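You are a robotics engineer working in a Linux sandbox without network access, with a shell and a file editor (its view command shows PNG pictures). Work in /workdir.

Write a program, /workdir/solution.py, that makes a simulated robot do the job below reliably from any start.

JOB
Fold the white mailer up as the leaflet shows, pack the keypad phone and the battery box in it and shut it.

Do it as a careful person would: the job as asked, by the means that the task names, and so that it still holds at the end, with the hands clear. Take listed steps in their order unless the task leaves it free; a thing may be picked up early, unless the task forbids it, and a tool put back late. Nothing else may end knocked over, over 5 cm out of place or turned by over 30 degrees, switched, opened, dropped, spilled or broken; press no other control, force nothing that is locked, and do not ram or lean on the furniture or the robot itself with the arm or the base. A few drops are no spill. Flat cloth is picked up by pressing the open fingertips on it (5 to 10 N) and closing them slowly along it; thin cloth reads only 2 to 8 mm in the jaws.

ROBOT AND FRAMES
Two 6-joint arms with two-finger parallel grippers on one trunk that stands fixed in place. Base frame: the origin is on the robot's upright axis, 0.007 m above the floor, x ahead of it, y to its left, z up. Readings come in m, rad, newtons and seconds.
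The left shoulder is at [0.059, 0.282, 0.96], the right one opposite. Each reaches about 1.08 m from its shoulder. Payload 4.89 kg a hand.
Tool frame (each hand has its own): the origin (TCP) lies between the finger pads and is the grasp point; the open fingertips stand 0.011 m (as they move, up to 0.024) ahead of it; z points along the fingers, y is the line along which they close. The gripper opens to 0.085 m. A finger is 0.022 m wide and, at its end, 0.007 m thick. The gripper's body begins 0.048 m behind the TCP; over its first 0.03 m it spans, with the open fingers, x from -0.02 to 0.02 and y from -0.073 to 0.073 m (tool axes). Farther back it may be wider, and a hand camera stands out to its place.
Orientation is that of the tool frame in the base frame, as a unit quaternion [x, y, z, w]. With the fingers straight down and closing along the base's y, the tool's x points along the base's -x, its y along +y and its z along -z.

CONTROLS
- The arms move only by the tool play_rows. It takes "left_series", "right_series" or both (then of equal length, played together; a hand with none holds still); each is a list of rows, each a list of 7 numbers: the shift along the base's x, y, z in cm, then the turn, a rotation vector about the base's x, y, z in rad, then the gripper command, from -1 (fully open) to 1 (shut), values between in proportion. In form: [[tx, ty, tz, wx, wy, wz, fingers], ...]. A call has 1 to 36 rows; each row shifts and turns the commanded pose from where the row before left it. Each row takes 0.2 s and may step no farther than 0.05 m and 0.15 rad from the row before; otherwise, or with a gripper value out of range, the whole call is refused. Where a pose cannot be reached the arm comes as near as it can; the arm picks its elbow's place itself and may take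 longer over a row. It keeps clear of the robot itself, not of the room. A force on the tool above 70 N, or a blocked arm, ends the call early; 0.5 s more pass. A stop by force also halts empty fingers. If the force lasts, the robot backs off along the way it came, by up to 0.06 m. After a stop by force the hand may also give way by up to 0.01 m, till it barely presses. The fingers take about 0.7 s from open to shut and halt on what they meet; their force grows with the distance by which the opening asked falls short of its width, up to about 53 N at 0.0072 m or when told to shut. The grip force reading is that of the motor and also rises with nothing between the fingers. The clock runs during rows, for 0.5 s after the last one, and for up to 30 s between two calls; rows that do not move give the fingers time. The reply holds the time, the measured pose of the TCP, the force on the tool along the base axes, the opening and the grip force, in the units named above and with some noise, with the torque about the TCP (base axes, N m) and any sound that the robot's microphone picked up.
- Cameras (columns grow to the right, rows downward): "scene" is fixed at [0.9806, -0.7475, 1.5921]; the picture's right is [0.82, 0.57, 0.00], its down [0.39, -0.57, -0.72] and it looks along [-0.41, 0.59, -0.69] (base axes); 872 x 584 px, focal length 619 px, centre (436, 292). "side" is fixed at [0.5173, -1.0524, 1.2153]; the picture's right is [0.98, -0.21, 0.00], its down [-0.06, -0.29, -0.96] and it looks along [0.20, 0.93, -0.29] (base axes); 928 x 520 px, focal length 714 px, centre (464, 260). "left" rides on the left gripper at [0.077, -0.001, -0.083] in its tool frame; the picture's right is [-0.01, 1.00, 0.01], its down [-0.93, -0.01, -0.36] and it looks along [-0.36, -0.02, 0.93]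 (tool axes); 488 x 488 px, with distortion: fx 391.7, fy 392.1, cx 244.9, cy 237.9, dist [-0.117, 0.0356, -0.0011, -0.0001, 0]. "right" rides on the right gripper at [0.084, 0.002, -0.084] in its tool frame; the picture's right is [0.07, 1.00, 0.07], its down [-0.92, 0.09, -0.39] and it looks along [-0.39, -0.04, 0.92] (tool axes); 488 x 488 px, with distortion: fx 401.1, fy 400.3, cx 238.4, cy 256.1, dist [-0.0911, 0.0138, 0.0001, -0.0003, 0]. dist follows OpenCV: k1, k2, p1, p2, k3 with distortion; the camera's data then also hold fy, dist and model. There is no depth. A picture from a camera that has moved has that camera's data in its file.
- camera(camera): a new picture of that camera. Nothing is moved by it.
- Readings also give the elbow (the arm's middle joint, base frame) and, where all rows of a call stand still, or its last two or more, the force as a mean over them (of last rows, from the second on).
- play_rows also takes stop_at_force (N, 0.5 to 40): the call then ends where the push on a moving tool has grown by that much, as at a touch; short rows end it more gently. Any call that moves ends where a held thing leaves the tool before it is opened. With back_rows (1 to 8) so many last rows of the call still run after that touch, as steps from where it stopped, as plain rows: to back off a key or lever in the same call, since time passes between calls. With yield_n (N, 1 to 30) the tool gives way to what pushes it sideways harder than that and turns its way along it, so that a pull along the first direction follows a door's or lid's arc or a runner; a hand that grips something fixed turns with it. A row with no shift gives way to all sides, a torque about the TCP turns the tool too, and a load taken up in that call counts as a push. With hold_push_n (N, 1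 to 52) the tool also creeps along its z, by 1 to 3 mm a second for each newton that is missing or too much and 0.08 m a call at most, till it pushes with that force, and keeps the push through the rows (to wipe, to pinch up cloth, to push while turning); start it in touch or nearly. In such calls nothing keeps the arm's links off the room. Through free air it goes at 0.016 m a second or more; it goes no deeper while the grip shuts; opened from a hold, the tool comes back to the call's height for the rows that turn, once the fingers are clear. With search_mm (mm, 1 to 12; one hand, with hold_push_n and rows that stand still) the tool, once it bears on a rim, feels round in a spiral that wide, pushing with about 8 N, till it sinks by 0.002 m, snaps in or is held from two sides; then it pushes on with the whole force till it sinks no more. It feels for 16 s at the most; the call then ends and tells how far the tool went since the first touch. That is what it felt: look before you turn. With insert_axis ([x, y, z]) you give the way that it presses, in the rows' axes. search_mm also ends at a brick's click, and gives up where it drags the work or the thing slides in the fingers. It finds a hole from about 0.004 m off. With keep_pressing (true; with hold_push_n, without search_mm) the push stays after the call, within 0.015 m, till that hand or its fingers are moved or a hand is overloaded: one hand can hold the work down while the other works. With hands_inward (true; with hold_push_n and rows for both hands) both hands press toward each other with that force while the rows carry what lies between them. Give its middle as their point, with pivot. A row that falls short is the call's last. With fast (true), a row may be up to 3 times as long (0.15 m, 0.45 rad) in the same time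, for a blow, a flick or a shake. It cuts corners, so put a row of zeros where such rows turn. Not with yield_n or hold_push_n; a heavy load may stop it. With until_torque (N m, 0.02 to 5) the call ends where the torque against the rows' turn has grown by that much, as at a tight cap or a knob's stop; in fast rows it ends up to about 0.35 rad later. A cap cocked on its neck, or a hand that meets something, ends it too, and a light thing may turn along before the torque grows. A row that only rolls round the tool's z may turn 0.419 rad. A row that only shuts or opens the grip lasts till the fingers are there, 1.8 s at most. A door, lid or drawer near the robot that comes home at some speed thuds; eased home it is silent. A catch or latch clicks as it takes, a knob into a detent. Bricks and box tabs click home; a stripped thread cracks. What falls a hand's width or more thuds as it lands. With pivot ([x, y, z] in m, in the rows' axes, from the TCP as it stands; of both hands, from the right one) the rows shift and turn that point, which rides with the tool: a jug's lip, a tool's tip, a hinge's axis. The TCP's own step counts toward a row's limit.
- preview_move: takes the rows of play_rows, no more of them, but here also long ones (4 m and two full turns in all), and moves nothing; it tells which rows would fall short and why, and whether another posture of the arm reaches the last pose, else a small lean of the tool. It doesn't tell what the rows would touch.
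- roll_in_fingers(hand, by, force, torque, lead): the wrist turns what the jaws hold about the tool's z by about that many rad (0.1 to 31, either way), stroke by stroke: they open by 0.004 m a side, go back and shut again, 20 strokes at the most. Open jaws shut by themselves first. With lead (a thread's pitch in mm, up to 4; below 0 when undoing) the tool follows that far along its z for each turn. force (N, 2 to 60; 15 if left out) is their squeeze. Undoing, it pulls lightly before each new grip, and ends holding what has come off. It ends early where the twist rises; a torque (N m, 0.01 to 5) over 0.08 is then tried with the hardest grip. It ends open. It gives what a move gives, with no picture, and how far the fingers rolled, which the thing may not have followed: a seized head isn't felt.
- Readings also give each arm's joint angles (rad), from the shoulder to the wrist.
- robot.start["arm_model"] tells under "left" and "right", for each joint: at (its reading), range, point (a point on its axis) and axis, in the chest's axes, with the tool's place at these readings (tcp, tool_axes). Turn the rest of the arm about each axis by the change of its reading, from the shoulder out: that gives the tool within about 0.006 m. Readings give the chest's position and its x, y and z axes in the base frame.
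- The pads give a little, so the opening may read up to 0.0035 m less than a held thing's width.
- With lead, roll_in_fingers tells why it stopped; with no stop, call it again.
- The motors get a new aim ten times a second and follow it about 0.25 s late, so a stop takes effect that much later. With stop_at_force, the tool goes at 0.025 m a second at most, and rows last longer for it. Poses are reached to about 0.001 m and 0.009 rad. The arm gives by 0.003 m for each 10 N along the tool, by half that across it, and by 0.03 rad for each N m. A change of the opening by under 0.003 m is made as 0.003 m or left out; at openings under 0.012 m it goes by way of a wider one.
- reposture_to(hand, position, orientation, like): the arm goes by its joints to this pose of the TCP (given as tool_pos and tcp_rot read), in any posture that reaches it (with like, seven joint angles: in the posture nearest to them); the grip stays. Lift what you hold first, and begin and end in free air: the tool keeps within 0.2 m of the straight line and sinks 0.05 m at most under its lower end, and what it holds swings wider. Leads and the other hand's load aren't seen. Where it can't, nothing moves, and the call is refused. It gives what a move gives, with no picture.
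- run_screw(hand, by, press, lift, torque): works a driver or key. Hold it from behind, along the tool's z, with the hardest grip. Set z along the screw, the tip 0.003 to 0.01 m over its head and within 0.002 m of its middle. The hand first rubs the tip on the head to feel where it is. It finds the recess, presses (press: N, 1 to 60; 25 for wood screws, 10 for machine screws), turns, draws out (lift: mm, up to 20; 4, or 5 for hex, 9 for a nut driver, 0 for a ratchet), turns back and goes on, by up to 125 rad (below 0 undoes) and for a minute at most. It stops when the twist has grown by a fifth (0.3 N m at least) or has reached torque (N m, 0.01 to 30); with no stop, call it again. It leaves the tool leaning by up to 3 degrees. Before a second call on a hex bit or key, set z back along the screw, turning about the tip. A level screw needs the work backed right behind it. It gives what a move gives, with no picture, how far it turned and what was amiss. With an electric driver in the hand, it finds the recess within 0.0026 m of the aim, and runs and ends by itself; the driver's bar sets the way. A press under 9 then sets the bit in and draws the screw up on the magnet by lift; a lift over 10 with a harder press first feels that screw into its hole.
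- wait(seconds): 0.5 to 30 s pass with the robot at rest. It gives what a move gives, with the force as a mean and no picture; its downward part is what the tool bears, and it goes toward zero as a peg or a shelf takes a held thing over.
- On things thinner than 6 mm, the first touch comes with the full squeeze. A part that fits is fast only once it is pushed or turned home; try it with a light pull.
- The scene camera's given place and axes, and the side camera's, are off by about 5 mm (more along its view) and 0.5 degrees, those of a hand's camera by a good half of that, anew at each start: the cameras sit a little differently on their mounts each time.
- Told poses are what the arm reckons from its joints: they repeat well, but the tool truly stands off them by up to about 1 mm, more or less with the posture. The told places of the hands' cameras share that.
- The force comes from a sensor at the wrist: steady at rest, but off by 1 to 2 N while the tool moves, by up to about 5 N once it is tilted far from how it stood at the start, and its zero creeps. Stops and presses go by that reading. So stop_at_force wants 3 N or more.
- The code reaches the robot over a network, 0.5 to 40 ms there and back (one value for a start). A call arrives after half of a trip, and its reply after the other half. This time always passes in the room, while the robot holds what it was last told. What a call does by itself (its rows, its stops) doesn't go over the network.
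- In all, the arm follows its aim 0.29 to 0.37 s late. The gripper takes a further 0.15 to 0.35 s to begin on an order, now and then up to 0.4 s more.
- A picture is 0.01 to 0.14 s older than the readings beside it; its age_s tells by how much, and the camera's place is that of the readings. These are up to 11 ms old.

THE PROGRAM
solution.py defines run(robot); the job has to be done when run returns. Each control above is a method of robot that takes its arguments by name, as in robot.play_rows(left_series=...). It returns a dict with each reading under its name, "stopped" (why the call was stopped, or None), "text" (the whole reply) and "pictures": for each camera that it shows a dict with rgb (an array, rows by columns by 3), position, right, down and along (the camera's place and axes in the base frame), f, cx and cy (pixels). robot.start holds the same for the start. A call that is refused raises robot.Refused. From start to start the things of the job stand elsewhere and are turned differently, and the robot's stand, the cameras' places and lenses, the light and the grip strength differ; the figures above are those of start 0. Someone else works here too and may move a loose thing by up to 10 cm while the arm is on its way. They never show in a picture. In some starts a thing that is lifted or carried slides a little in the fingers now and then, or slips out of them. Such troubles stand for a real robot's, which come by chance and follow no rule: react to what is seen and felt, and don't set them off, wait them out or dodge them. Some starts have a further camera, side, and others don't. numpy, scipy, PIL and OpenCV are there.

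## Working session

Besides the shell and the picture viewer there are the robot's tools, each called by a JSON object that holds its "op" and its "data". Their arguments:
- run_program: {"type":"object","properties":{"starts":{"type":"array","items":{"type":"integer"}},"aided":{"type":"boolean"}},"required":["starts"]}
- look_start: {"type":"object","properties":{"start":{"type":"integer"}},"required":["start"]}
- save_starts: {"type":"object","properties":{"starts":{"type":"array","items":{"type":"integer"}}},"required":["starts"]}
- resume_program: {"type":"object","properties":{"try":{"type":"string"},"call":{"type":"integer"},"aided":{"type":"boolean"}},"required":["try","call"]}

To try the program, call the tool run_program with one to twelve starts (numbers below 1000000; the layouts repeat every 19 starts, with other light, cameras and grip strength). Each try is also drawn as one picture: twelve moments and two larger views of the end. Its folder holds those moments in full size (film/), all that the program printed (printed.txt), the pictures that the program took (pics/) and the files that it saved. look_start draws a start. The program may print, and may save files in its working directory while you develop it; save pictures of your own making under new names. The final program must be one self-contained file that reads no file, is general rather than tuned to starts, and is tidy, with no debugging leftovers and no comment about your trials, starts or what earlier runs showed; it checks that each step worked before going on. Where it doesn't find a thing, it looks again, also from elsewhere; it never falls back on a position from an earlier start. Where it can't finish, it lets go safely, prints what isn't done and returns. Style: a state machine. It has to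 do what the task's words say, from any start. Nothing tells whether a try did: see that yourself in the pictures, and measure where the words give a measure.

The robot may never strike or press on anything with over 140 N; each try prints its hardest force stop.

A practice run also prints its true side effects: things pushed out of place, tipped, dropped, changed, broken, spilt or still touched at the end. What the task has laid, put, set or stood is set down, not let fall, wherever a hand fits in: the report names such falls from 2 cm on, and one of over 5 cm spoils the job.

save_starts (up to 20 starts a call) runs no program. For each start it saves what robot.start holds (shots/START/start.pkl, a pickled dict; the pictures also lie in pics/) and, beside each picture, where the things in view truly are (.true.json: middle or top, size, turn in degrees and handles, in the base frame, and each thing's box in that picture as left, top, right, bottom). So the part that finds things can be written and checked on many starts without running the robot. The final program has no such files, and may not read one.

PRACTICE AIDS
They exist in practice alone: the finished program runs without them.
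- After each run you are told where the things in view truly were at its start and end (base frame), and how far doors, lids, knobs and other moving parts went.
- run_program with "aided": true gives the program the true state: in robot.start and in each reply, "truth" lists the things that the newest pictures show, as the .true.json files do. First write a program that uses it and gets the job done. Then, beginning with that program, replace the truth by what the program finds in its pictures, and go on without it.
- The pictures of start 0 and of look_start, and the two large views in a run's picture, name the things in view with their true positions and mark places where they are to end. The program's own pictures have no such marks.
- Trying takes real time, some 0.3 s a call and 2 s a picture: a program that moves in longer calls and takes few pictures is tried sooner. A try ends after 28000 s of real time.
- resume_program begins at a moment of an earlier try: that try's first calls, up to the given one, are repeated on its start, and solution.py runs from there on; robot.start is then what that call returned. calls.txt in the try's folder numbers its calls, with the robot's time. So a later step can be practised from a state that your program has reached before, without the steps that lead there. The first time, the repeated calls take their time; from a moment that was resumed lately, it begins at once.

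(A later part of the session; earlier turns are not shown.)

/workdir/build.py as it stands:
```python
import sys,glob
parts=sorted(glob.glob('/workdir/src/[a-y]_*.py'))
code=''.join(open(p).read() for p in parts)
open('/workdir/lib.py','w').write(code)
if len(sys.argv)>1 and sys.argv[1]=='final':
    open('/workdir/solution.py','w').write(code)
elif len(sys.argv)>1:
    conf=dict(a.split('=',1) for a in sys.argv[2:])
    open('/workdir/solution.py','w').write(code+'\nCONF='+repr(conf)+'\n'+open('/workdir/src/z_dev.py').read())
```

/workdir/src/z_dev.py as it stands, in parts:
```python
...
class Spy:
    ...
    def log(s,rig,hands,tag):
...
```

{"op": "resume_program", "data": {"try": "047_start4", "call": 126, "aided": true}}

```text
start 4: the program ran to its end; ended at 292 s after 38 calls; force stops 2, the hardest at 70 N; side effects: mailer is still touched; picture: runs/050_start4/film.png
truly, at the start (base frame, m): white mailer middle [0.637, 0.159, 0.737], turned -18.0 degrees; keypad phone middle [0.981, 0.038, 0.744], turned -55.0 degrees; white mailer inside top [0.639, 0.163, 0.739], turned -18.0 degrees; battery box middle [0.431, 0.506, 0.744], turned 133.0 degrees; light switch rocker middle [0.703, 0.748, 1.188], turned to 7.0 degrees (shut -7.0, open 7.0); white mailer front wall middle [0.612, 0.08, 0.737], turned to 0.0 degrees (shut 90.0, open 0.0); white mailer left front ear middle [0.504, 0.115, 0.737], turned to -0.0 degrees (shut 90.0, open 0.0); white mailer right front ear middle [0.721, 0.046, 0.737], turned to -0.0 degrees (shut 90.0, open 0.0); white mailer left lid wing middle [0.589, 0.349, 0.737], turned to 0.0 degrees (shut 90.0, open 0.0); white mailer tuck flap middle [0.711, 0.391, 0.737], turned to -0.0 degrees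 (shut 90.0, open 0.0); white mailer left outer wall middle [0.52, 0.196, 0.737], turned to -0.0 degrees (shut 90.0, open 0.0); white mailer lid middle [0.688, 0.317, 0.737], turned to -0.0 degrees (shut 90.0, open 0.0); white mailer right outer wall middle [0.755, 0.122, 0.737], turned to -0.0 degrees (shut 90.0, open 0.0); white mailer left wall top middle [0.489, 0.206, 0.737], turned to 0.0 degrees (shut 90.0, open 0.0); white mailer left back ear middle [0.554, 0.272, 0.737], turned to 0.0 degrees (shut 90.0, open 0.0); leaflet middle [0.915, 0.456, 0.868], turned -33.0 degrees
truly, at the end (base frame, m): white mailer middle [0.638, 0.156, 0.737], turned -101.0 degrees; keypad phone middle [0.981, 0.038, 0.744], turned -55.0 degrees; white mailer inside top [0.642, 0.155, 0.739], turned -101.0 degrees; battery box middle [0.431, 0.506, 0.744], turned 133.0 degrees; white mailer back wall middle [0.717, 0.14, 0.751], turned to 27.0 degrees (shut 90.0, open 0.0); white mailer right outer wall middle [0.615, 0.035, 0.737], turned to 0.7 degrees (shut 90.0, open 0.0); white mailer right back ear middle [0.694, 0.029, 0.75], turned to 0.0 degrees (shut 90.0, open 0.0); white mailer front wall middle [0.562, 0.171, 0.754], turned to 35.8 degrees (shut 90.0, open 0.0); white mailer right wall top middle [0.608, 0.003, 0.738], turned to 0.1 degrees (shut 90.0, open 0.0); white mailer right front ear middle [0.541, 0.059, 0.754], turned to 0.4 degrees (shut 90.0, open 0.0); white mailer right inner wall middle [0.602, -0.029, 0.738], turned to 0.1 degrees (shut 90.0, open 0.0); white mailer lid middle [0.789, 0.126, 0.788], turned to 0.1 degrees (shut 90.0, open 0.0); white mailer right lid wing middle [0.769, 0.025, 0.788], turned to 0.2 degrees (shut 90.0, open 0.0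); white mailer left back ear middle [0.738, 0.252, 0.75], turned to 0.1 degrees (shut 90.0, open 0.0); white mailer left outer wall middle [0.662, 0.277, 0.737], turned to 0.6 degrees (shut 90.0, open 0.0); white mailer left front ear middle [0.585, 0.282, 0.754], turned to 1.0 degrees (shut 90.0, open 0.0)
truly, parts that move: light switch rocker turns from -7 (shut) to 7 (open) degrees: 7 at the start, 7 to 7 on the way, 7 at the end; white mailer front wall turns from 90 (shut) to 0 (open) degrees: 0 at the start, 0 to 74.4 on the way, 35.8 at the end; white mailer left front ear turns from 90 (shut) to 0 (open) degrees: -0 at the start, -0 to 1 on the way, 1 at the end; white mailer right front ear turns from 90 (shut) to 0 (open) degrees: -0 at the start, -0 to 0.6 on the way, 0.4 at the end; white mailer left lid wing turns from 90 (shut) to 0 (open) degrees: 0 at the start, 0 to 0.2 on the way, 0.2 at the end; white mailer tuck flap turns from 90 (shut) to 0 (open) degrees: -0 at the start, -0 to -0 on the way, 0 at the end; white mailer left outer wall turns from 90 (shut) to 0 (open) degrees: -0 at the start, -0 to 2.2 on the way, 0.6 at the end; white mailer lid turns from 90 (shut) to 0 (open) degrees: -0 at the start, -0 to 0.4 on the way, 0.1 at the end
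```

```bash
cd /workdir && ./lg | cut -c1-200 | tail -44
```

```text
/workdir/runs/050_start4 s131_lift_front s150_check s150_raise_back s164_check s164_fold_front
begin 17:48:11
== recover 126
#127 t226 step_aside L(-180,-71,200) e(0,-1,0) F(0,-1,-1) R(180,-70,200) e(0,0,0) F(-1,0,0) box(0,1,1 0/0) F=14 lfe=1
> obs sup 0.97 2.5s err [-0.  -0.4] -0.2 F=13/14 floor=-0 F=13/14 B=0/-0
== lift_front 131
#132 t230 step_aside L(-180,-71,200) e(0,-1,0) F(0,-1,-1) R(180,-70,200) e(0,0,0) F(-1,0,0) box(0,0,1 0/0)
> obs sup 0.97 0.9s err [-0.  -0.4] -0.2
#137 t235 lift_front R(25,-128,11) e(-1,0,0) F(0,0,0)
#138 t237 feel_top R(25,-128,0) e(-1,0,0) F(-1,0,2) touch
#139 t240 bear_down L(1,15,42) e(1,0,0) F(-1,0,0)
#140 t243 bear_down L(0,15,6) e(0,0,20) F(3,-13,49)
#141 t244 bear_down L(0,15,6) e(-1,4,20) F(2,-3,46)
#142 t246 lift_front lF(1,-1,45) R(27,-124,0) e(1,-7,1) F(1,-18,4)
#143 t250 lift_front lF(2,-2,46) R(26,-83,39) e(0,-1,1) F(-1,-4,2) F=74
#144 t253 lift_front lF(2,-2,46) R(26,-132,38) e(0,0,0) F(0,1,0) F=36
#145 t254 let_go L(0,15,18) e(0,0,-1) F(-1,-1,-1)
#146 t259 step_aside L(-180,-70,199) e(0,0,-1) F(0,0,-2) R(180,-69,200) e(0,1,0) F(-1,1,0)
> obs sup 0.97 1.5s err [-0.2 -0.2] -0.2 F=35/36
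== check 150
== raise_back 150
#151 t264 bear_down L(-30,92,40) e(0,0,0) F(-1,0,0)
#152 t267 bear_down L(-30,92,5) e(0,0,14) F(1,-10,30)
#153 t268 bear_down L(-30,92,5) e(0,3,14) F(0,-3,30)
#154 t270 raise_back lF(0,-3,30) R(30,-137,8) e(0,0,1) F(-2,0,0)
#155 t277 raise_back lF(0,-2,30) R(30,19,141) e(0,0,1) F(-3,-2,0) box(0,30,49 0/63) F=53 B=63 lo=2 ro=2
#156 t279 raise_back lF(0,-2,30) R(30,-105,79) e(0,0,1) F(-3,0,0) box(1,7,28 0/30) F=36 B=29
#157 t281 let_go L(-30,92,16) e(0,0,-1) F(-1,0,-1) box(1,7,28 0/29) lo=1
#158 t284 step_aside L(-180,-70,200) e(0,0,0) F(1,0,-1)
#159 t288 bear_down R(40,18,40) e(0,0,1) F(-1,0,0)
#160 t291 bear_down R(40,19,3) e(0,1,12) F(4,-5,25) box(0,-1,1 0/0) B=27 lo=1 ro=1
#161 t292 bear_down R(40,19,3) e(-1,2,12) F(0,-1,23)
> obs sup 0.87 1.7s err [-0.4  0.3] -0.1 F=36/36 B=27/27
== check 164
real 86 17:49:37
```

```bash
cd /workdir && python3 build.py dev trust=1
```

```text
(no output)
```

{"op": "run_program", "data": {"starts": [3,4,16], "aided": true}}

```text
start 3: the program ran to its end; ended at 572 s after 316 calls; force stops 0; side effects: none; picture: runs/051_start3/film.png
truly, at the start (base frame, m): white mailer middle [0.553, -0.416, 0.745], turned 114.0 degrees; keypad phone middle [0.547, -0.746, 0.752], turned -49.0 degrees; white mailer inside top [0.55, -0.418, 0.747], turned 114.0 degrees; battery box middle [0.386, -0.04, 0.753], turned -178.0 degrees; white mailer right inner wall middle [0.478, -0.244, 0.745], turned to 0.0 degrees (shut 90.0, open 0.0); white mailer right front ear middle [0.583, -0.279, 0.745], turned to -0.0 degrees (shut 90.0, open 0.0); white mailer right wall top middle [0.491, -0.273, 0.745], turned to 0.0 degrees (shut 90.0, open 0.0); light switch rocker middle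 [0.945, -0.063, 1.196], turned to 7.0 degrees (shut -7.0, open 7.0); white mailer right outer wall middle [0.504, -0.303, 0.745], turned to -0.0 degrees (shut 90.0, open 0.0)
truly, at the end (base frame, m): white mailer middle [0.513, -0.091, 0.767], turned -69.0 degrees; keypad phone middle [0.547, -0.746, 0.752], turned -49.0 degrees; white mailer inside top [0.517, -0.09, 0.767], turned -69.0 degrees; battery box middle [0.831, 0.022, 0.753], turned 112.0 degrees; white mailer right front ear middle [0.511, -0.213, 0.816], turned to -8.4 degrees (shut 90.0, open 0.0); white mailer right inner wall middle [0.579, -0.267, 0.767], turned to 0.1 degrees (shut 90.0, open 0.0); white mailer right wall top middle [0.567, -0.237, 0.767], turned to -0.5 degrees (shut 90.0, open 0.0); white mailer front wall middle [0.474, -0.106, 0.816], turned to 83.9 degrees (shut 90.0, open 0.0); white mailer right outer wall middle [0.556, -0.206, 0.767], turned to -0.0 degrees (shut 90.0, open 0.0)
truly, parts that move: white mailer right inner wall turns from 90 (shut) to 0 (open) degrees: 0 at the start, 0 to 0.5 on the way, 0.1 at the end; white mailer right front ear turns from 90 (shut) to 0 (open) degrees: -0 at the start, -21.7 to -0 on the way, -8.4 at the end; white mailer right wall top turns from 90 (shut) to 0 (open) degrees: 0 at the start, -0.6 to 0.1 on the way, -0.5 at the end; light switch rocker turns from -7 (shut) to 7 (open) degrees: 7 at the start, 7 to 7 on the way, 7 at the end; white mailer right outer wall turns from 90 (shut) to 0 (open) degrees: -0 at the start, -0.2 to 3.1 on the way, -0 at the end; white mailer right lid wing turns from 90 (shut) to 0 (open) degrees: 0 at the start, 0 to 0.3 on the way, 0.2 at the end; white mailer lid turns from 90 (shut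) to 0 (open) degrees: -0 at the start, -0.6 to 0.3 on the way, -0.6 at the end; white mailer tuck flap turns from 90 (shut) to 0 (open) degrees: -0 at the start, -0 to 0.2 on the way, 0.2 at the end

start 4: the program ran to its end; ended at 434 s after 215 calls; force stops 0; side effects: none; picture: runs/051_start4/film.png
truly, at the start (base frame, m): white mailer middle [0.637, 0.159, 0.737], turned -18.0 degrees; keypad phone middle [0.981, 0.038, 0.744], turned -55.0 degrees; white mailer inside top [0.639, 0.163, 0.739], turned -18.0 degrees; battery box middle [0.431, 0.506, 0.744], turned 133.0 degrees; light switch rocker middle [0.703, 0.748, 1.188], turned to 7.0 degrees (shut -7.0, open 7.0); white mailer front wall middle [0.612, 0.08, 0.737], turned to 0.0 degrees (shut 90.0, open 0.0); white mailer left front ear middle [0.504, 0.115, 0.737], turned to -0.0 degrees (shut 90.0, open 0.0); white mailer right front ear middle [0.721, 0.046, 0.737], turned to -0.0 degrees (shut 90.0, open 0.0); white mailer left lid wing middle [0.589, 0.349, 0.737], turned to 0.0 degrees (shut 90.0, open 0.0); white mailer tuck flap middle [0.711, 0.391, 0.737], turned to -0.0 degrees (shut 90.0, open 0.0); white mailer left outer wall middle [0.52, 0.196, 0.737], turned to -0.0 degrees (shut 90.0, open 0.0); white mailer lid middle [0.688, 0.317, 0.737], turned to -0.0 degrees (shut 90.0, open 0.0); white mailer right outer wall middle [0.755, 0.122, 0.737], turned to -0.0 degrees (shut 90.0, open 0.0); white mailer left wall top middle [0.489, 0.206, 0.737], turned to 0.0 degrees (shut 90.0, open 0.0); white mailer left back ear middle [0.554, 0.272, 0.737], turned to 0.0 degrees (shut 90.0, open 0.0); leaflet middle [0.915, 0.456, 0.868], turned -33.0 degrees
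truly, at the end (base frame, m): white mailer middle [0.577, 0.171, 0.788], turned -102.0 degrees; keypad phone middle [0.981, 0.038, 0.744], turned -55.0 degrees; white mailer inside top [0.58, 0.171, 0.785], turned -102.0 degrees; battery box middle [0.431, 0.506, 0.744], turned 133.0 degrees; white mailer left front ear middle [0.614, 0.254, 0.83], turned to 93.3 degrees (shut 90.0, open 0.0); white mailer left inner wall middle [0.618, 0.355, 0.789], turned to 0.4 degrees (shut 90.0, open 0.0); white mailer left wall top middle [0.611, 0.323, 0.789], turned to 0.6 degrees (shut 90.0, open 0.0); white mailer left outer wall middle [0.603, 0.291, 0.789], turned to 1.1 degrees (shut 90.0, open 0.0); white mailer front wall middle [0.586, 0.169, 0.852], turned to 83.3 degrees (shut 90.0, open 0.0)
truly, parts that move: light switch rocker turns from -7 (shut) to 7 (open) degrees: 7 at the start, 7 to 7 on the way, 7 at the end; white mailer front wall turns from 90 (shut) to 0 (open) degrees: 0 at the start, 0 to 142.5 on the way, 83.3 at the end; white mailer left front ear turns from 90 (shut) to 0 (open) degrees: -0 at the start, -17 to 161.6 on the way, 93.3 at the end; white mailer right front ear turns from 90 (shut) to 0 (open) degrees: -0 at the start, -17 to 162 on the way, 89.8 at the end; white mailer left lid wing turns from 90 (shut) to 0 (open) degrees: 0 at the start, -6.5 to 0.2 on the way, -6.5 at the end; white mailer tuck flap turns from 90 (shut) to 0 (open) degrees: -0 at the start, -0 to 0.5 on the way, 0.5 at the end; white mailer left outer wall turns from 90 (shut) to 0 (open) degrees: -0 at the start, -0 to 4.4 on the way, 1.1 at the end; white mailer lid turns from 90 (shut) to 0 (open) degrees: -0 at the start, -0.6 to 7.1 on the way, -0.5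 at the end

start 16: the program ran to its end; ended at 189 s after 107 calls; force stops 0; side effects: none; picture: runs/051_start16/film.png
truly, at the start (base frame, m): white mailer middle [0.648, 0.277, 0.751], turned -80.0 degrees; keypad phone middle [0.948, 0.108, 0.758], turned -10.0 degrees; white mailer inside top [0.652, 0.278, 0.753], turned -80.0 degrees; battery box middle [0.376, 0.281, 0.759], turned 179.0 degrees; white mailer left front ear middle [0.546, 0.374, 0.751], turned to -0.0 degrees (shut 90.0, open 0.0); white mailer left inner wall middle [0.614, 0.462, 0.751], turned to 0.0 degrees (shut 90.0, open 0.0); white mailer left wall top middle [0.619, 0.431, 0.751], turned to 0.0 degrees (shut 90.0, open 0.0); white mailer left outer wall middle [0.625, 0.398, 0.751], turned to -0.0 degrees (shut 90.0, open 0.0); white mailer front wall middle [0.566, 0.262, 0.751], turned to 0.0 degrees (shut 90.0, open 0.0); white mailer right front ear middle [0.587, 0.151, 0.751], turned to -0.0 degrees (shut 90.0, open 0.0); white mailer left back ear middle [0.708, 0.404, 0.751], turned to 0.0 degrees (shut 90.0, open 0.0); white mailer right inner wall middle [0.682, 0.092, 0.751], turned to 0.0 degrees (shut 90.0, open 0.0); white mailer right wall top middle [0.676, 0.124, 0.751], turned to 0.0 degrees (shut 90.0, open 0.0); white mailer right outer wall middle [0.67, 0.156, 0.751], turned to -0.0 degrees (shut 90.0, open 0.0); white mailer right back ear middle [0.749, 0.181, 0.751], turned to 0.0 degrees (shut 90.0, open 0.0); white mailer back wall middle [0.73, 0.293, 0.751], turned to -0.0 degrees (shut 90.0, open 0.0)
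truly, at the end (base frame, m): white mailer middle [0.625, 0.207, 0.751], turned -109.0 degrees; keypad phone middle [0.948, 0.108, 0.758], turned -10.0 degrees; white mailer inside top [0.629, 0.206, 0.753], turned -109.0 degrees; battery box middle [0.376, 0.281, 0.759], turned 179.0 degrees; white mailer left front ear middle [0.589, 0.34, 0.767], turned to 0.0 degrees (shut 90.0, open 0.0); white mailer front wall middle [0.551, 0.233, 0.767], turned to 32.9 degrees (shut 90.0, open 0.0)
truly, parts that move: white mailer left front ear turns from 90 (shut) to 0 (open) degrees: -0 at the start, -0 to -0 on the way, 0 at the end; white mailer left inner wall turns from 90 (shut) to 0 (open) degrees: 0 at the start, 0 to 0 on the way, 0 at the end; white mailer left wall top turns from 90 (shut) to 0 (open) degrees: 0 at the start, 0 to 0.1 on the way, 0.1 at the end; white mailer left outer wall turns from 90 (shut) to 0 (open) degrees: -0 at the start, -0 to -0 on the way, 0 at the end; white mailer front wall turns from 90 (shut) to 0 (open) degrees: 0 at the start, 0 to 69.8 on the way, 32.9 at the end; white mailer right front ear turns from 90 (shut) to 0 (open) degrees: -0 at the start, -0 to -0 on the way, 0 at the end; white mailer left back ear turns from 90 (shut) to 0 (open) degrees: 0 at the start, 0 to 0 on the way, 0 at the end; white mailer right inner wall turns from 90 (shut) to 0 (open) degrees: 0 at the start, 0 to 0 on the way, 0 at the end
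```

```bash
cd /workdir && ./sm 3
```

```text
#### 051_start16

survey 0 > plan [650.3 279.5 747.8] -80 () ['c9'] [630. 219.] -110 
slide_blank 17 | 0.94 [-2.2 2.6] 0.3 | 0.95 [-1.6 1.9] -0.4 > plan [643.3 242.9 747.8] -109 () ['d4'] [623. 203.] -109 
drag_blank 32 | 0.97 [-2.4 2.3] -0.1 > plan [626.9 208.5 747.8] -109 () [] [627. 208.] -109 
measure 46 
lift_front 65 | 0.97 [0.2 0.2] -0.0 | 0.97 [0.1 0.1] -0.0 F=32/33 
raise_back 84 raise_back: a hand did not get through: out of reach 
recover 88 recover: a hand did not get through: out of reach 
recover 92 | 0.96 [ 0.3 -0.6] -0.0 B=0/-0 floor=-0 F=32/33 B=0/-0 
raise_back 97 raise_back: a hand did not get through: out of reach 
recover 101 recover: a hand did not get through: out of reach 
recover 105 recover: a hand did not get through: out of reach 
give_up 106 Not done: raise back, fold front, fold back, fold ears, fold ears, roll side, roll side, pack, pack, fold wing, fold wing, fold flap, tuck flap, press lid real 229 17:54:14 
#### 051_start3

survey 0 > plan [ 553.1 -413.8 742.6] 114 ('battery box',) ['c25', 'c19', 'd7'] [513. -74.] -74 
make_room 17 > plan [ 553.1 -413.8 742.6] 114 () ['c25', 'c19', 'd6'] [513. -94.] -74 
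slide_blank 34 | 0.80 [ 2. -0.9] -0.4 | 0.83 [-0.5 -3.1] -0.1 > plan [ 512.5 -150.9 742.6] -179 () ['c19', 'd6'] [512. -91.] -74 
slide_blank 50 | 0.87 [-0.3 -3.2] -0.1 | 0.89 [-2.3 -1.3] -0.0 > plan [ 447.3 -135.5 742.6] -103 () ['d2', 'c10', 'd5'] [507. -75.] -73 
drag_blank 66 | 0.92 [-2.2 -1.6] -0.1 > plan [ 447.9 -153.5 742.6] -103 () ['c6', 'd7'] [508. -73.] -73 
slide_blank 80 | 0.85 [-2.6 -1.3] 0.0 | 0.85 [-2.6 -0. ] -0.1 > plan [ 454.5 -143.4 742.6] -80 () ['c4', 'd5'] [515. -83.] -73 
slide_blank 95 | 0.82 [-2.8 -0.1] -0.2 | 0.83 [-2.1 0.8] -0.4 > plan [ 473.2 -128.8 742.6] -74 () ['c2', 'd6'] [513. -89.] -74 
slide_blank 110 | 0.81 [-2. 0.8] -0.4 | 0.85 [-3.2 0.6] 0.1 > plan [ 460.8 -125.7 742.6] -76 () ['c5', 'd2'] [501. -86.] -68 
slide_blank 125 | 0.83 [-3.1 1. ] 0.2 | 0.81 [-3. 0.8] 0.4 > plan [ 486.7 -108.9 742.6] -70 () ['d3'] [507. -89.] -70 
drag_blank 140 | 0.88 [-1.9 -0.7] 0.3 > plan [504.7 -91.4 742.6] -70 () [] [505. -91.] -70 
measure 154 
lift_front 173 | 0.92 [-0.2 0.5] 0.4 | 0.91 [-0.2 0.7] 0.4 F=32/33 
raise_back 192 | 0.85 [-1.6 0.9] 0.2 F=31/33 B=26/26 
fold_front 206 | 0.67 [-0.9 0.2] -0.0 F=84/84 
fold_back 214 | 0.46 [-1.1 -2.5] -0.1 F=49/84!! B=-0/24!! check: fold_back did not take 
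recover 231 | 0.78 [-0.2 -3.7] -0.1 B=23/24 floor=-23 F=84/84 B=23/24 
fold_back 236 | 0.46 [-2. -2.3] -0.2 F=49/84!! B=-0/23!! check: fold_back did not take 
recover 252 | 0.78 [-1. -3.6] -0.2 B=23/23 floor=-23 F=84/84 B=23/23 
fold_back 257 | 0.46 [-0.9 -2.7] -0.2 F=49/84!! B=0/23!! check: fold_back did not take 
recover 273 | 0.78 [-0.1 -3.7] -0.3 B=23/23 floor=-23 F=84/84 B=23/23 
fold_back 278 | 0.46 [-0.8 -2.4] -0.3 F=49/84!! B=0/23!! check: fold_back did not take 
recover 294 | 0.78 [-0.2 -3.8] -0.3 B=23/23 floor=-23 F=84/84 B=23/23 
fold_back 299 | 0.46 [-1. -3.8] -0.2 F=48/84!! B=0/24!! check: fold_back did not take 
give_up 315 Not done: fold back, fold ears, fold ears, roll side, roll side, pack, pack, fold wing, fold wing, fold flap, tuck flap, press lid real 777 18:03:20 
#### 051_start4

survey 0 > plan [638.3 158.1 734.8] -18 () ['c6', 'c8'] [638. 158.] -108 
slide_blank 17 | 0.81 [ 1.7 -0.2] 0.3 | 0.95 [ 1.1 -0.3] -0.4 > plan [647.5 149. 734.8] -48 () ['c4', 'c8'] [627. 169.] -108 
slide_blank 32 | 0.92 [ 1.1 -0.2] -0.3 | 0.96 [1. 0.7] 0.1 > plan [644.1 155.5 734.8] -58 () ['c7'] [644. 155.] -103 
slide_blank 47 | 0.87 [1. 0.7] 0.1 | 0.94 [1.1 1. ] 0.4 > plan [644.7 154.7 734.8] -103 () [] [645. 155.] -103 
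measure 62 
lift_front 81 | 0.97 [-0. 0.3] 0.4 | 0.97 [-0.2 0.4] 0.4 F=33/33 
raise_back 100 | 0.89 [-0.3 -0.2] -0.5 F=33/33 B=27/27 
fold_front 114 | 0.73 [0.2 0. ] 0.5 F=83/83 
fold_back 122 | 0.46 [0. 0.5] 0.4 F=83/83 B=84/84 
fold_ears 139 | 0.52 [-0. -0.1] 0.4 F=79/79 B=79/79 lfe=94/94 lbe=93/93 
fold_ears 158 | 0.59 [-0.1 0.2] 0.4 F=78/78 B=78/77 rfe=93/94 rbe=93/93 
roll_side 177 roll_side: the inner wall did not come down 
recover 192 recover: a hand did not get through: stopped in row 4 (right hand): the held thing left the tool; the commanded pose is now the measured one 
recover 197 | 0.13 [ 0.3 70.8] -1.6 ro=0/52!! L=0/-0 recover: the mailer is not to be seen 
recover 204 | 0.14 [ 0.3 70.8] -1.6 ro=52/52 L=0/-0 recover: the mailer is not to be seen 
recover 209 | 0.13 [ 0.3 70.8] -1.6 ro=52/52 L=0/-0 recover: the mailer is not to be seen 
give_up 214 Not done: roll side, roll side, pack, pack, fold wing, fold wing, fold flap, tuck flap, press lid real 611 18:00:35 
```

```bash
cd /workdir && cat > ln <<'E'
#!/bin/bash
# ./ln RUN FROM TO : log lines between call numbers
awk -v a=$2 -v b=$3 '/^#/{n=substr($1,2)+0} n>=a&&n<=b' /workdir/runs/$1/log.txt | cut -c1-${4:-260}
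E
chmod +x ln; ./ln 051_start16 85 93 330; echo; ./ln 051_start3 215 226; echo; ./ln 051_start4 178 200
```

```text
#85 t152 bear_down L(-30,93,40) e(0,1,0) F(0,0,0)
#86 t154 bear_down L(-30,93,5) e(0,1,14) F(3,-9,32)
#87 t155 bear_down L(-30,93,5) e(-1,4,14) F(1,-1,30)
#88 t158 raise_back lF(0,-1,30) R(58,-124,143) e(0,0,0) F(1,0,-1) right hand out of reach, approached as far as the arm can: row 6 (row 6: the arm would meet the other arm; short by 0.036 m and 0.122 rad)
raise_back: a hand did not get through: out of reach
== recover 88
#89 t159 withdraw lF(0,-1,30) R(58,-124,143) e(0,0,0) F(1,0,-1) right hand out of reach, approached as far as the arm can: row 1 (row 1: the arm would meet the other arm; short by 0.014 m and 0.0 rad)
#90 t160 let_go L(-31,94,16) e(-1,1,-1) F(0,0,0) box(0,1,1 0/0)
#91 t162 withdraw L(-48,94,83) e(0,1,-1) F(0,0,-1)
#92 t165 step_aside L(-48,94,200) e(0,0,0) F(0,0,-1) R(57,-124,223) e(0,0,0) F(1,0,-1) right hand out of reach, approached as far as the arm can: row 3 (row 3: the arm would meet the other arm; short by 0.016 m and 0.0 rad)
recover: a hand did not get through: out of reach
== recover 92
#93 t168 step_aside L(-180,-70,201) e(0,0,1) F(1,-1,0) R(180,-71,200) e(0,-1,0) F(0,0,-2)
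> obs sup 0.96 2.4s err [ 0.3 -0.6] -0.0 B=0/-0 floor=-0 F=32/33 B=0/-0
== raise_back 97

#215 t349 bear_down lF(2,2,30) R(180,9,39) e(0,-1,0) F(-1,-1,0) box(1,0,1 0/0)
#216 t351 bear_down lF(4,4,28) R(180,9,3) e(0,-1,13) F(-6,-11,36) ro=-0
#217 t352 bear_down lF(4,4,28) R(180,9,3) e(1,2,13) F(-4,-3,35)
#218 t353 let_go L(-41,17,15) e(-1,-1,0) F(2,1,0) rF(-4,-4,36)
#219 t356 step_aside L(-181,-71,200) e(-1,-1,0) F(2,2,1) rF(-5,-3,36)
#220 t359 fold_back L(-65,237,36) e(-3,1,0) F(0,3,2) rF(-6,-2,36) box(1,0,6 0/3) B=24 rbe=1 ro=3
#221 t365 fold_back L(-21,-61,152) e(-1,-1,0) F(1,1,1) rF(-4,-4,36) box(1,0,1 0/0) B=23 ro=0
#222 t368 fold_back L(9,22,29) e(-1,0,0) F(1,1,1) rF(-4,-4,36) L=-1
#223 t374 wait rF(-4,-4,36)
#224 t378 fold_back L(-62,154,163) e(0,0,1) F(1,1,1) rF(-4,-4,37)
#225 t380 fold_back L(-180,-70,200) e(0,0,0) F(2,1,2) rF(-4,-3,36)
#226 t382 let_go R(180,9,14) e(0,0,-1) F(-1,-1,0) box(1,1,10 0/9)

#178 t361 grip_front L(-45,-60,75) e(0,0,0) F(0,-1,0) w32 box(0,0,1 -0/0)
#179 t364 grip_front L(-45,-54,30) e(0,0,0) F(-1,0,0) w3 box(-1,0,1 1/0) F=90 L=1
#180 t366 square_back_wall R(174,95,122) e(-1,0,0) F(-1,1,0) box(-1,1,1 1/0)
#181 t369 square_back_wall R(112,52,122) e(0,0,0) F(1,0,0) box(-2,0,1 1/0) L=2 rw=56
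#182 t371 square_back_wall R(190,95,122) e(0,0,0) F(-1,1,0) box(-1,0,1 1/0) B=69 L=-1 rw=28
#183 t373 roll_side L(-45,-43,56) e(0,0,-1) F(0,-1,0) w3 R(205,-83,10) e(0,0,0) F(-2,0,-1) box(0,2,15 1/15)
#184 t375 roll_side R(205,-48,10) e(-1,0,0) F(-3,-1,0)
#185 t376 roll_side L(-45,-54,30) e(0,0,0) F(0,2,1) w3 box(-1,2,2 1/0) ro=8 rt=3 ri=2
#186 t381 roll_side R(47,10,78) e(0,0,1) F(-1,0,2) box(-1,0,1 1/0) B=70 rbe=100 ro=90 rt=62 ri=18
#187 t384 roll_side R(73,11,73) e(0,-1,0) F(-3,-1,2) w56 box(-1,0,1 -0/0) rbe=98 ro=88 rt=68 ri=20
#188 t386 roll_side R(74,12,33) e(-2,0,4) F(-4,0,7) w40 rbe=94 ro=90 rt=43 ri=95
#189 t388 roll_side R(79,12,30) e(-2,0,4) F(-6,0,8) w33 box(0,0,1 -0/0) rbe=89 ro=89 rt=38 ri=110
#190 t390 roll_side lF(5,0,0) R(83,12,29) e(-2,0,1) F(-7,-1,4) w26 box(1,-1,1 -0/0) ro=90 rt=39 ri=117
#191 t392 roll_side lF(5,0,2) R(86,12,31) e(-2,0,0) F(-9,-1,-1) w20 box(1,-1,2 -0/0) B=70 rfe=92 lo=1 rt=44 ri=119
#192 t393 roll_side lF(5,0,2) R(88,12,32) e(-2,0,-1) F(-8,0,-2) w16 box(2,-1,3 -0/1) rfe=91 rt=48 ri=120
roll_side: the inner wall did not come down
== recover 192
#193 t395 withdraw L(-45,-54,29) e(0,0,-1) F(-1,0,0) w17 box(3,0,3 -0/1) F=84 B=71 rfe=90 rt=50 ri=119
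#194 t398 withdraw L(-60,-54,97) e(0,0,-1) F(-1,1,0) w17 B=72
#195 t399 withdraw R(89,12,36) e(-1,0,3) F(-4,-1,4) w31 box(9,-1,1 1/0) F=84 ro=89 rt=38 ri=108
#196 t401 withdraw R(89,-28,90) e(-1,0,0) F(-1,0,-1) w30 box(16,-40,38 -1/11) lo=2 ri=106
#197 t403 step_aside L(-67,-55,240) e(0,0,0) F(0,0,-1) w17 R(89,-28,231) e(0,0,0) F(-3,0,-1) w29 box(2,-71,52 2/71) rbe=86 lo=1 ro=52 lt=1 rt=33 ri=70 stopped in row 4 (right hand): the held thing left the tool; the commanded pose is now the measured one
recover: a hand did not get through: stopped in row 4 (right hand): the held thing left the tool; the commanded pose is now the measured one
== recover 197
#198 t404 withdraw L(-68,-55,240) e(0,0,0) F(0,0,0) w31
#199 t406 withdraw R(89,-28,231) e(0,0,0) F(-2,0,0) w43
#200 t409 step_aside L(-179,-70,200) e(1,0,0) F(-1,0,0) R(180,-70,200) e(0,0,0) F(-2,0,2)
> obs sup 0.13 6.1s err [ 0.3 70.8] -1.6 ro=0/52!! L=0/-0
recover: the mailer is not to be seen
== recover 204
```

```bash
cd /workdir && ./ln 051_start3 43 46; ./ln 051_start3 59 62;  ./ln 051_start3 89 91; ./ln 051_start3 104 106; ./ln 051_start4 26 28;  sed -n '/def roll_side/,/return/p' src_v4/*.py; sed -n '/def astride_side/,/return/p' src_v4/*.py
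```

```text
#43 t73 slide_blank L(146,-67,2) e(0,0,1) F(0,-1,1) R(-146,67,2) e(-1,0,0) F(-1,1,0) box(0,0,2 0/0)
#45 t86 slide_blank L(372,42,2) e(0,0,1) F(0,0,0) R(136,-176,2) e(0,0,0) F(0,0,0) box(255,-66,2 67/0)
#46 t88 slide_blank L(378,45,121) e(0,1,1) F(-1,0,0) R(131,-179,121) e(0,0,0) F(1,0,0)
> obs sup 0.83 0.9s err [-0.5 -3.1] -0.1
== plan 50
> plan [ 512.5 -150.9  742.6] -179 () ['c19', 'd6'] [512. -91.] -74
== slide_blank 50
#59 t103 slide_blank L(-146,-68,2) e(0,-1,1) F(-1,-2,3) R(146,67,2) e(1,0,0) F(1,1,2) box(0,2,2 -1/0)
#61 t114 slide_blank L(162,-145,1) e(0,-1,0) F(-1,1,0) R(-42,104,4) e(1,1,2) F(2,2,7) box(66,-14,2 76/0)
#62 t116 slide_blank L(167,-148,121) e(0,-1,0) F(0,1,0) R(-47,106,121) e(1,0,0) F(0,-1,0) box(64,-14,2 76/0)
> obs sup 0.89 3.8s err [-2.3 -1.3] -0.0
== plan 66
> plan [ 447.3 -135.5  742.6] -103 () ['d2', 'c10', 'd5'] [507. -75.] -73
== drag_blank 66
#89 t152 slide_blank L(-147,-68,1) e(-1,0,0) F(-1,-1,0) R(146,67,3) e(0,0,1) F(0,0,2) box(0,0,2 -0/0)
#90 t155 slide_blank L(-112,-135,2) e(0,1,0) F(1,1,0) R(75,125,4) e(1,-1,2) F(3,-2,6) box(-9,2,2 23/0)
#91 t157 slide_blank L(-114,-141,121) e(-1,1,0) F(1,1,0) R(76,131,121) e(0,-1,0) F(-1,0,0) box(-8,5,2 23/0)
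> obs sup 0.85 3.5s err [-2.6 -0. ] -0.1
== plan 95
> plan [ 454.5 -143.4  742.6] -80 () ['c4', 'd5'] [515. -83.] -73
== slide_blank 95
#104 t171 slide_blank L(-146,-67,2) e(0,0,0) F(0,0,0) R(146,67,3) e(0,0,1) F(1,0,1) box(0,-2,2 0/0)
#105 t173 slide_blank L(-151,-63,2) e(1,0,0) F(0,0,0) R(119,108,4) e(0,-1,2) F(-1,-3,6) box(-10,18,2 5/0)
#106 t175 slide_blank L(-155,-68,121) e(0,0,0) F(1,0,0) R(123,113,121) e(0,-1,0) F(0,0,0) box(-9,20,2 6/0)
> obs sup 0.83 0.9s err [-2.1  0.8] -0.4
== plan 110
> plan [ 473.2 -128.8  742.6] -74 () ['c2', 'd6'] [513. -89.] -74
== slide_blank 110
#26 t45 slide_blank L(-146,67,2) e(0,0,0) F(0,1,0) R(146,-67,2) e(0,0,0) F(1,-1,0) box(0,0,2 -0/0)
#27 t49 slide_blank L(-75,142,2) e(0,0,0) F(0,0,0) R(75,-142,4) e(0,1,2) F(2,2,5) box(10,-3,2 -30/0)
#28 t51 slide_blank L(-76,148,121) e(0,0,0) F(0,0,0) R(75,-148,122) e(0,0,0) F(1,0,-1) box(11,-5,2 -30/0)
> obs sup 0.95 0.9s err [ 1.1 -0.3] -0.4
== plan 32
> plan [647.5 149.  734.8] -48 () ['c4', 'c8'] [627. 169.] -108
== slide_blank 32
    def roll_side(self):
        rig, side = self.rig, self.side
        hand, helper = HAND_OF_SIDE[side], HAND_OF_SIDE[-side]
        first = self.folds["inner", -side] < 45
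        if first:
            self.let_go(-side)
        self.grip_front(-side)
        if first:
            def by_wing(x, y):
                return self.box.pose((side * x, y, 122), FRONT, (side * 40, 0))
    def astride_side(self, side, angle, slack):
        """One finger outside a side's outer wall, the other on its inner wall, which hangs in by an angle.

        Toward the end the inner finger draws upward, which helps the tabs over the floor.
        """
        lean, radius = np.interp(angle, [-10, 10, 60, 85], [4, 8, 8, 0]), np.interp(angle, [10, 55, 90], [42, 46, 33])
        inner = (SIDE_X - TOP_W, CARD / 2 + WALL_H) - radius * unit(angle) + CARD / 2 * unit(angle + 90)
        opening = (SIDE_X + CARD / 2 + slack - inner[0]) / cos(lean)
        x, z = inner + opening / 2 * unit(-lean)
        return self.box.pose((side * x, 12, z + 5), FRONT, (side * lean, -35), opening)
```

```bash
cd /workdir && ./ln 051_start3 200 214;  ./ln 051_start4 123 134; sed -n '/def by_wing/,/Tipping/p' src_v4/*.py | head -12; sed -n '/def fold_back/,/return "/p' src_v4/*.py; grep -A5 '== roll_side' runs/044_start6/log.txt | cut -c1-200
```

```text
#200 t319 step_aside R(180,-71,200) e(0,-1,0) F(-2,-2,0) lo=1
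#201 t322 bear_down L(-40,18,40) e(0,0,0) F(2,0,1)
#202 t324 bear_down L(-40,18,3) e(0,0,12) F(-4,-4,30) box(1,-1,1 -0/0) B=26 ro=1
#203 t325 bear_down L(-40,18,3) e(2,1,12) F(2,-1,30)
> obs sup 0.85 1.7s err [-1.6  0.9] 0.2 F=31/33 B=26/26
== check 206
== fold_front 206
#207 t329 fold_front lF(1,-3,31) R(45,-140,8) e(0,-1,-1) F(-1,-1,1) box(2,-1,1 -0/0)
#208 t332 fold_front lF(2,1,30) R(45,-25,31) e(0,-4,3) F(-1,-11,8) box(1,1,1 1/0) F=143 lfe=-14 rfe=-14 lo=0
#209 t339 wait lF(2,1,30) rF(-1,-8,6) F=144 lfe=-22 rfe=-22
#210 t341 fold_front lF(1,0,30) R(45,-90,36) e(0,-1,0) F(-2,0,2) F=84 lfe=-8 rfe=-8
#211 t343 step_aside lF(3,2,29) R(180,-70,200) e(0,0,0) F(-3,-2,0)
> obs sup 0.67 3.5s err [-0.9  0.2] -0.0 F=84/84
== check 214
== fold_back 214
#123 t214 bear_down L(-179,10,39) e(1,0,0) F(-1,-1,0) rF(1,0,25) box(0,0,1 -0/0)
#124 t217 bear_down L(-180,10,3) e(0,0,13) F(2,-8,32) rF(-1,1,24)
#125 t218 bear_down L(-180,10,3) e(-1,2,13) F(-1,-4,31) rF(0,1,24)
#126 t220 let_go lF(0,-5,33) R(39,19,16) e(-1,1,0) F(0,0,0)
#127 t222 step_aside lF(-1,-5,33) R(180,-70,200) e(0,0,0) F(-1,1,0)
#128 t225 fold_back lF(1,-4,32) R(64,239,37) e(2,2,0) F(4,3,1) box(0,0,8 -0/4) B=24 lbe=2 lo=4
#129 t231 fold_back lF(0,-5,32) R(20,-60,152) e(0,1,0) F(-1,2,1) box(1,0,1 -0/0) B=125 L=7 lbe=-1 lo=0 lw=-6
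#130 t234 fold_back lF(-1,-4,31) R(-12,20,39) e(-2,-2,10) F(1,-9,21) B=141 L=2 lbe=-9 rbe=-9
#131 t240 wait lF(0,-5,32) rF(0,1,9) B=144 lbe=-18 rbe=-18
#132 t244 fold_back lF(-1,-6,32) R(62,153,162) e(0,0,0) F(0,1,0) box(0,-1,1 -0/0) B=84 lbe=-6 rbe=-6
#133 t247 fold_back lF(-1,-5,32) R(180,-70,200) e(0,0,0) F(-2,0,0)
#134 t249 let_go L(-180,10,14) e(0,0,-1) F(0,0,-1)
            def by_wing(x, y):
                return self.box.pose((side * x, y, 122), FRONT, (side * 40, 0))

            self.go(hand, by_wing(175, 95))
            self.go(hand, by_wing(112, 95), by_wing(112, 52), speed=90, still=6)
            self.go(hand, by_wing(112, 95), by_wing(190, 95), speed=140)
        way = [self.behind_side(side, angle) for angle in np.linspace(13, 169, 18)]
        grip = rig.aim[helper]
        self.go_both({hand: self.way_to(hand, shifted(way[0], self.box.axes @ (0, -35, 0)), 75),
                      helper: [self.pitched(grip, WALL_Y, 0, -angle) for angle in range(3, 16, 3)]})
        self.go(hand, way[0], speed=60)
        self.go(helper, grip, speed=40)
    def fold_back(self):
        side = self.lid_side
        hand = HAND_OF_SIDE[side]
        self.hold(-side, 180, 10, lean=15)
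        self.let_go(side)

        def at(a, r):
            return self.pushing(BACK, -side * 10, (WALL_Y, CARD / 2), a, r, 0, side * 8)

        rising = [self.under_flap(side, a) for a in range(10, 131, 10)]
        self.go(hand, *self.way_to(hand, self.aside(side), 120))
        self.go(hand, shifted(rising[0], self.box.axes @ (side * 110, 0, 0)), rising[0])
        self.go(hand, *rising, speed=150)
        self.go(hand, at(138, 150), at(141, 100), at(144, 52), at(148, 50), speed=110)
        self.rig.wait(6)
        self.go(hand, at(140, 52), at(135, 170), *rising[:4:-1], speed=170)
        self.go(hand, shifted(self.rig.aim[hand], self.box.axes @ (side * 130, 0, 0)), self.aside(side))
        self.folds.update(back=83)
        print(self.observe("front", "back", "lid"), [self.folds[k] for k in ("front", "back", "lid")])
        self.side = -side
        return "fold_ears"
== roll_side
#116 t237 let_go L(-39,-4,18) e(0,1,0) F(-1,0,-1) box(0,1,1 1/0)
#117 t239 grip_front L(-45,-59,74) e(0,1,-1) F(-1,0,0) w32
#118 t242 grip_front L(-45,-53,29) e(0,1,-1) F(0,-1,0) w3 box(-1,0,1 -0/0) F=90 B=77 L=1
#119 t244 roll_side R(175,95,122) e(0,0,0) F(1,0,0)
#120 t248 roll_side R(112,53,122) e(0,1,0) F(1,1,0) box(-1,0,2 -0/1) F=91 B=92 L=4 rw=5
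--
== roll_side
#146 t298 grip_front R(45,-60,74) e(0,0,-1) F(0,1,0) w32 box(0,-1,1 1/0)
#147 t302 grip_front R(44,-54,30) e(-1,0,0) F(0,1,0) w3 box(0,-1,1 -0/0)
#148 t305 roll_side L(-205,-82,9) e(0,1,-1) F(0,0,0) R(45,-43,56) e(0,0,-1) F(0,0,-1) w3 box(0,2,15 -0/15)
#149 t306 roll_side L(-206,-47,10) e(0,1,0) F(0,-1,0)
#150 t308 roll_side R(45,-54,29) e(0,0,-1) F(-1,2,1) w3 box(1,1,1 -1/0) lo=9 lt=3 li=3
```

```bash
cd /workdir
cat arms.py; cat t_plan.py; python3 build.py; python3 t_plan.py 16 3 4 10 5 7 | tail -8
```

```text
"""offline two-arm model: record the sequence's poses in the mailer frame, judge working places"""
from lib import *
import pickle,sys
np.set_printoptions(suppress=True,precision=1,linewidth=250)
S=pickle.load(open('lay.pkl','rb'))[0]['start']
class R:
    start=S; Refused=Trouble
rig=Rig(R)
def links(hand,pose):
    tcp,rot=tool_of(pose); up=rot.apply([0,0,-1]); W=tcp+242*up
    out=np.r_[unit(rig.easy_heading(hand,W)-180),0]; lat=np.cross([0,0,1],out)*(1 if hand=='left' else -1)
    a5=np.cross(lat,up); a5*=np.sign(a5@out)/np.linalg.norm(a5)
    P4=W-100*a5; P3=P4+127*lat; B=np.r_[rig.arm_base[hand],rig.shoulder_height]
    d=np.array([(P3-B)@out,P3[2]-B[2]]); D=min(np.hypot(*d),816.9)
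    a=bearing(d)+np.degrees(np.arccos(np.clip((425**2+D*D-392**2)/(850*D),-1,1))); E=B+425*(cos(a)*out+sin(a)*np.array([0,0,1]))
    cam=tcp+rot.apply([80,0,-100])
    return [('upper',B-138*lat,E-138*lat,58),('elbow',E-170*lat,E,58),('fore',E-7*lat,P3,42),('w1',P3+20*lat,P4,42),('w2',P4-20*a5,W,42),('tool',W+20*up,tcp+70*up,42),('cam',cam,cam,25),('fing',tcp+70*up,tcp-10*up,14)]
def seg(a,b,c,d):
    P=np.linspace(a,b,14); r=d-c; t=np.clip((P-c)@r/(r@r+1e-9),0,1); return np.linalg.norm(P-c-t[:,None]*r,axis=1).min()
def record():
    import lib
    rec=[]; job=Job(R); job.box=Frame(0,0,0,0); g=job.rig
    g.within_reach=lambda h,p:p.copy(); g.pose=lambda h,o=None:g.aim[h].copy(); g.force=lambda h:np.ones(3)*2; g.wait=lambda s:0; g.opening=lambda h:6
    def mv(ways,**k):
        for i in range(max(map(len,ways.values()))):
            for h,w in ways.items(): g.aim[h]=w[min(i,len(w)-1)]
            rec.append((job.state,dict(g.aim)))
        g.clicks=2; return True
    g.move_hands=mv; job.observe=lambda *a:0; job.feel_top=lambda h,p:0; job.nearer_side=lambda p:1; lib.print=lambda *a:0
    g.aim={h:job.aside(s) for s,h in HAND_OF_SIDE.items()}
    job.pack=lambda:'check'; job.packed={1,2}; job.stages=stages_led_by(1); job.state='lift_front'
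    while job.state: job.advance()
    return rec
def mirror(rec): return [(s,{OTHER[h]:np.r_[-p[0],p[1:3],180-p[3],-p[4],p[5:]] for h,p in a.items()}) for s,a in rec]
def thin(rec):
    out=[]
    for s,a in rec:
        k=np.concatenate([tool_of(a[h])[0]+tool_of(a[h])[1].apply([40,0,-242]) for h in HANDS])
        if all(np.abs(k-o[2]).max()>25 for o in out): out.append((s,a,k))
    return [o[:2] for o in out]
def judge(rec,fr):
    lean=(0,''); gap=(999,''); own=(999,''); twist=(0,'')
    for s,a in rec:
        Ls={}
        for h,p in a.items():
            q=fr.pose(p[:3],p[3],p[4:6],p[6]); r=rig.within_reach(h,q); Ls[h]=L=links(h,r)
            if p[2]<195: lean=max(lean,(np.hypot(*(r-q)[4:6]),s+h[0]+'-+'[int(rig.stretch(h,q)>.5)]))
            twist=max(twist,(abs(wrap(r[3]-rig.easy_heading(h,L[5][1]))),s+h[0]))
            own=min(own,*[(seg(*L[i][1:3],*L[0][1:3])-L[i][3]-58,s+h[0]+L[i][0]) for i in(4,5,6)])
        gap=min(gap,*[(seg(x[1],x[2],y[1],y[2])-x[3]-y[3],f'{s}:{x[0]}/{y[0]}') for x in Ls['left'] for y in Ls['right'] if not(x[0] in('tool','cam','fing') and y[0] in('tool','cam','fing'))])
    return lean,gap,own,twist
if __name__=='__main__':
    r=thin(record()); print(len(r))
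    for x,y,yaw in [(551,33,-110),(520,0,-90),(600,0,-90),(680,0,-90),(600,100,-90),(600,100,-105),(600,100,-120),(655,155,-120),(655,155,-105),(600,0,-110),(600,0,-130),(560,150,-100),(560,150,-115),(560,220,-120),(600,100,-70),(700,80,-110)]:
        for n,q in(('R',r),('L',mirror(r))): print(x,y,yaw,n,' | '.join(f'{a:.0f} {b}' for a,b in judge(q,Frame(x,y,735,yaw))))
from maps import *
import maps,time,glob,lib
class U(pickle.Unpickler):
    def persistent_load(s,n): return getattr(lib,n)
ims=[]
for i in sys.argv[1:] or range(19):
    if '_' in str(i):
        d=U(open(sorted(glob.glob(f'runs/{i}/s*_plan.pkl'))[0],'rb')).load(); i=int(i.split('start')[1])%19; L[i].update(box=d['box'],table=d['table'],items=d['items'])
    i=int(i); l=L[i]; im,rig=base(i); t=time.time(); items=dict(l['items'])
    cl,legs=plan_slide(l['box'],l['table'],items,list(items),rig.arm_base); t=time.time()-t
    frames=[l['box']]+[f for _,fr in legs for f in fr]; g=frames[-1]
    for f in frames[::2]: blank(im,f,(0,200,255),6)
    blank(im,g,(255,0,0))
    for n in cl:
        it=items[n]; s=free_spot(it,[v for k,v in items.items() if k!=n],covered(ELBOW_ROOM,frames),l['table'],rig.arm_base,-1 if it.frame.origin[1]>0 else 1); items[n]=Item(s,it.length,it.width); item(im,items[n],(255,0,255))
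    P=Places(*g.origin[:2],g.yaw,l['table'],rig.arm_base)
    print(i,cl,[('d' if c is None else 'c')+str(len(fr)) for c,fr in legs],g.origin[:2].round(),round(wrap(g.yaw)),'strain',[int(P.strain(s)) for s in(-1,1)],'far',[int(P.span(s,[(s*75,177)])[0]) for s in(-1,1)],'depth',int(P.depth([(93,-54),(26,-125)]).min()),f'{t:.1f}s')
    ims.append(im)
save(ims,min(5,len(ims)))
16 () ['c9'] [630. 218.] -110 strain [1335, 286] far [785, 873] depth 55 1.6s
3 ('battery box',) ['c21', 'c24', 'c7'] [ 493. -410.] -66 strain [1209, 1365] far [891, 625] depth 72 1.5s
4 () ['c17', 'd3'] [633. 154.] -108 strain [1594, 107] far [803, 847] depth 44 1.2s
10 () ['c19', 'd2', 'c15'] [628. 130.] -101 strain [1260, 95] far [797, 851] depth 30 1.5s
5 ('phone',) ['d4', 'c21', 'c25', 'c3'] [ 576. -356.] -70 strain [836, 824] far [920, 710] depth 42 1.7s
7 ('phone',) ['d3', 'c6', 'c20'] [625.  14.] -90 strain [156, 0] far [813, 823] depth 49 1.4s
```

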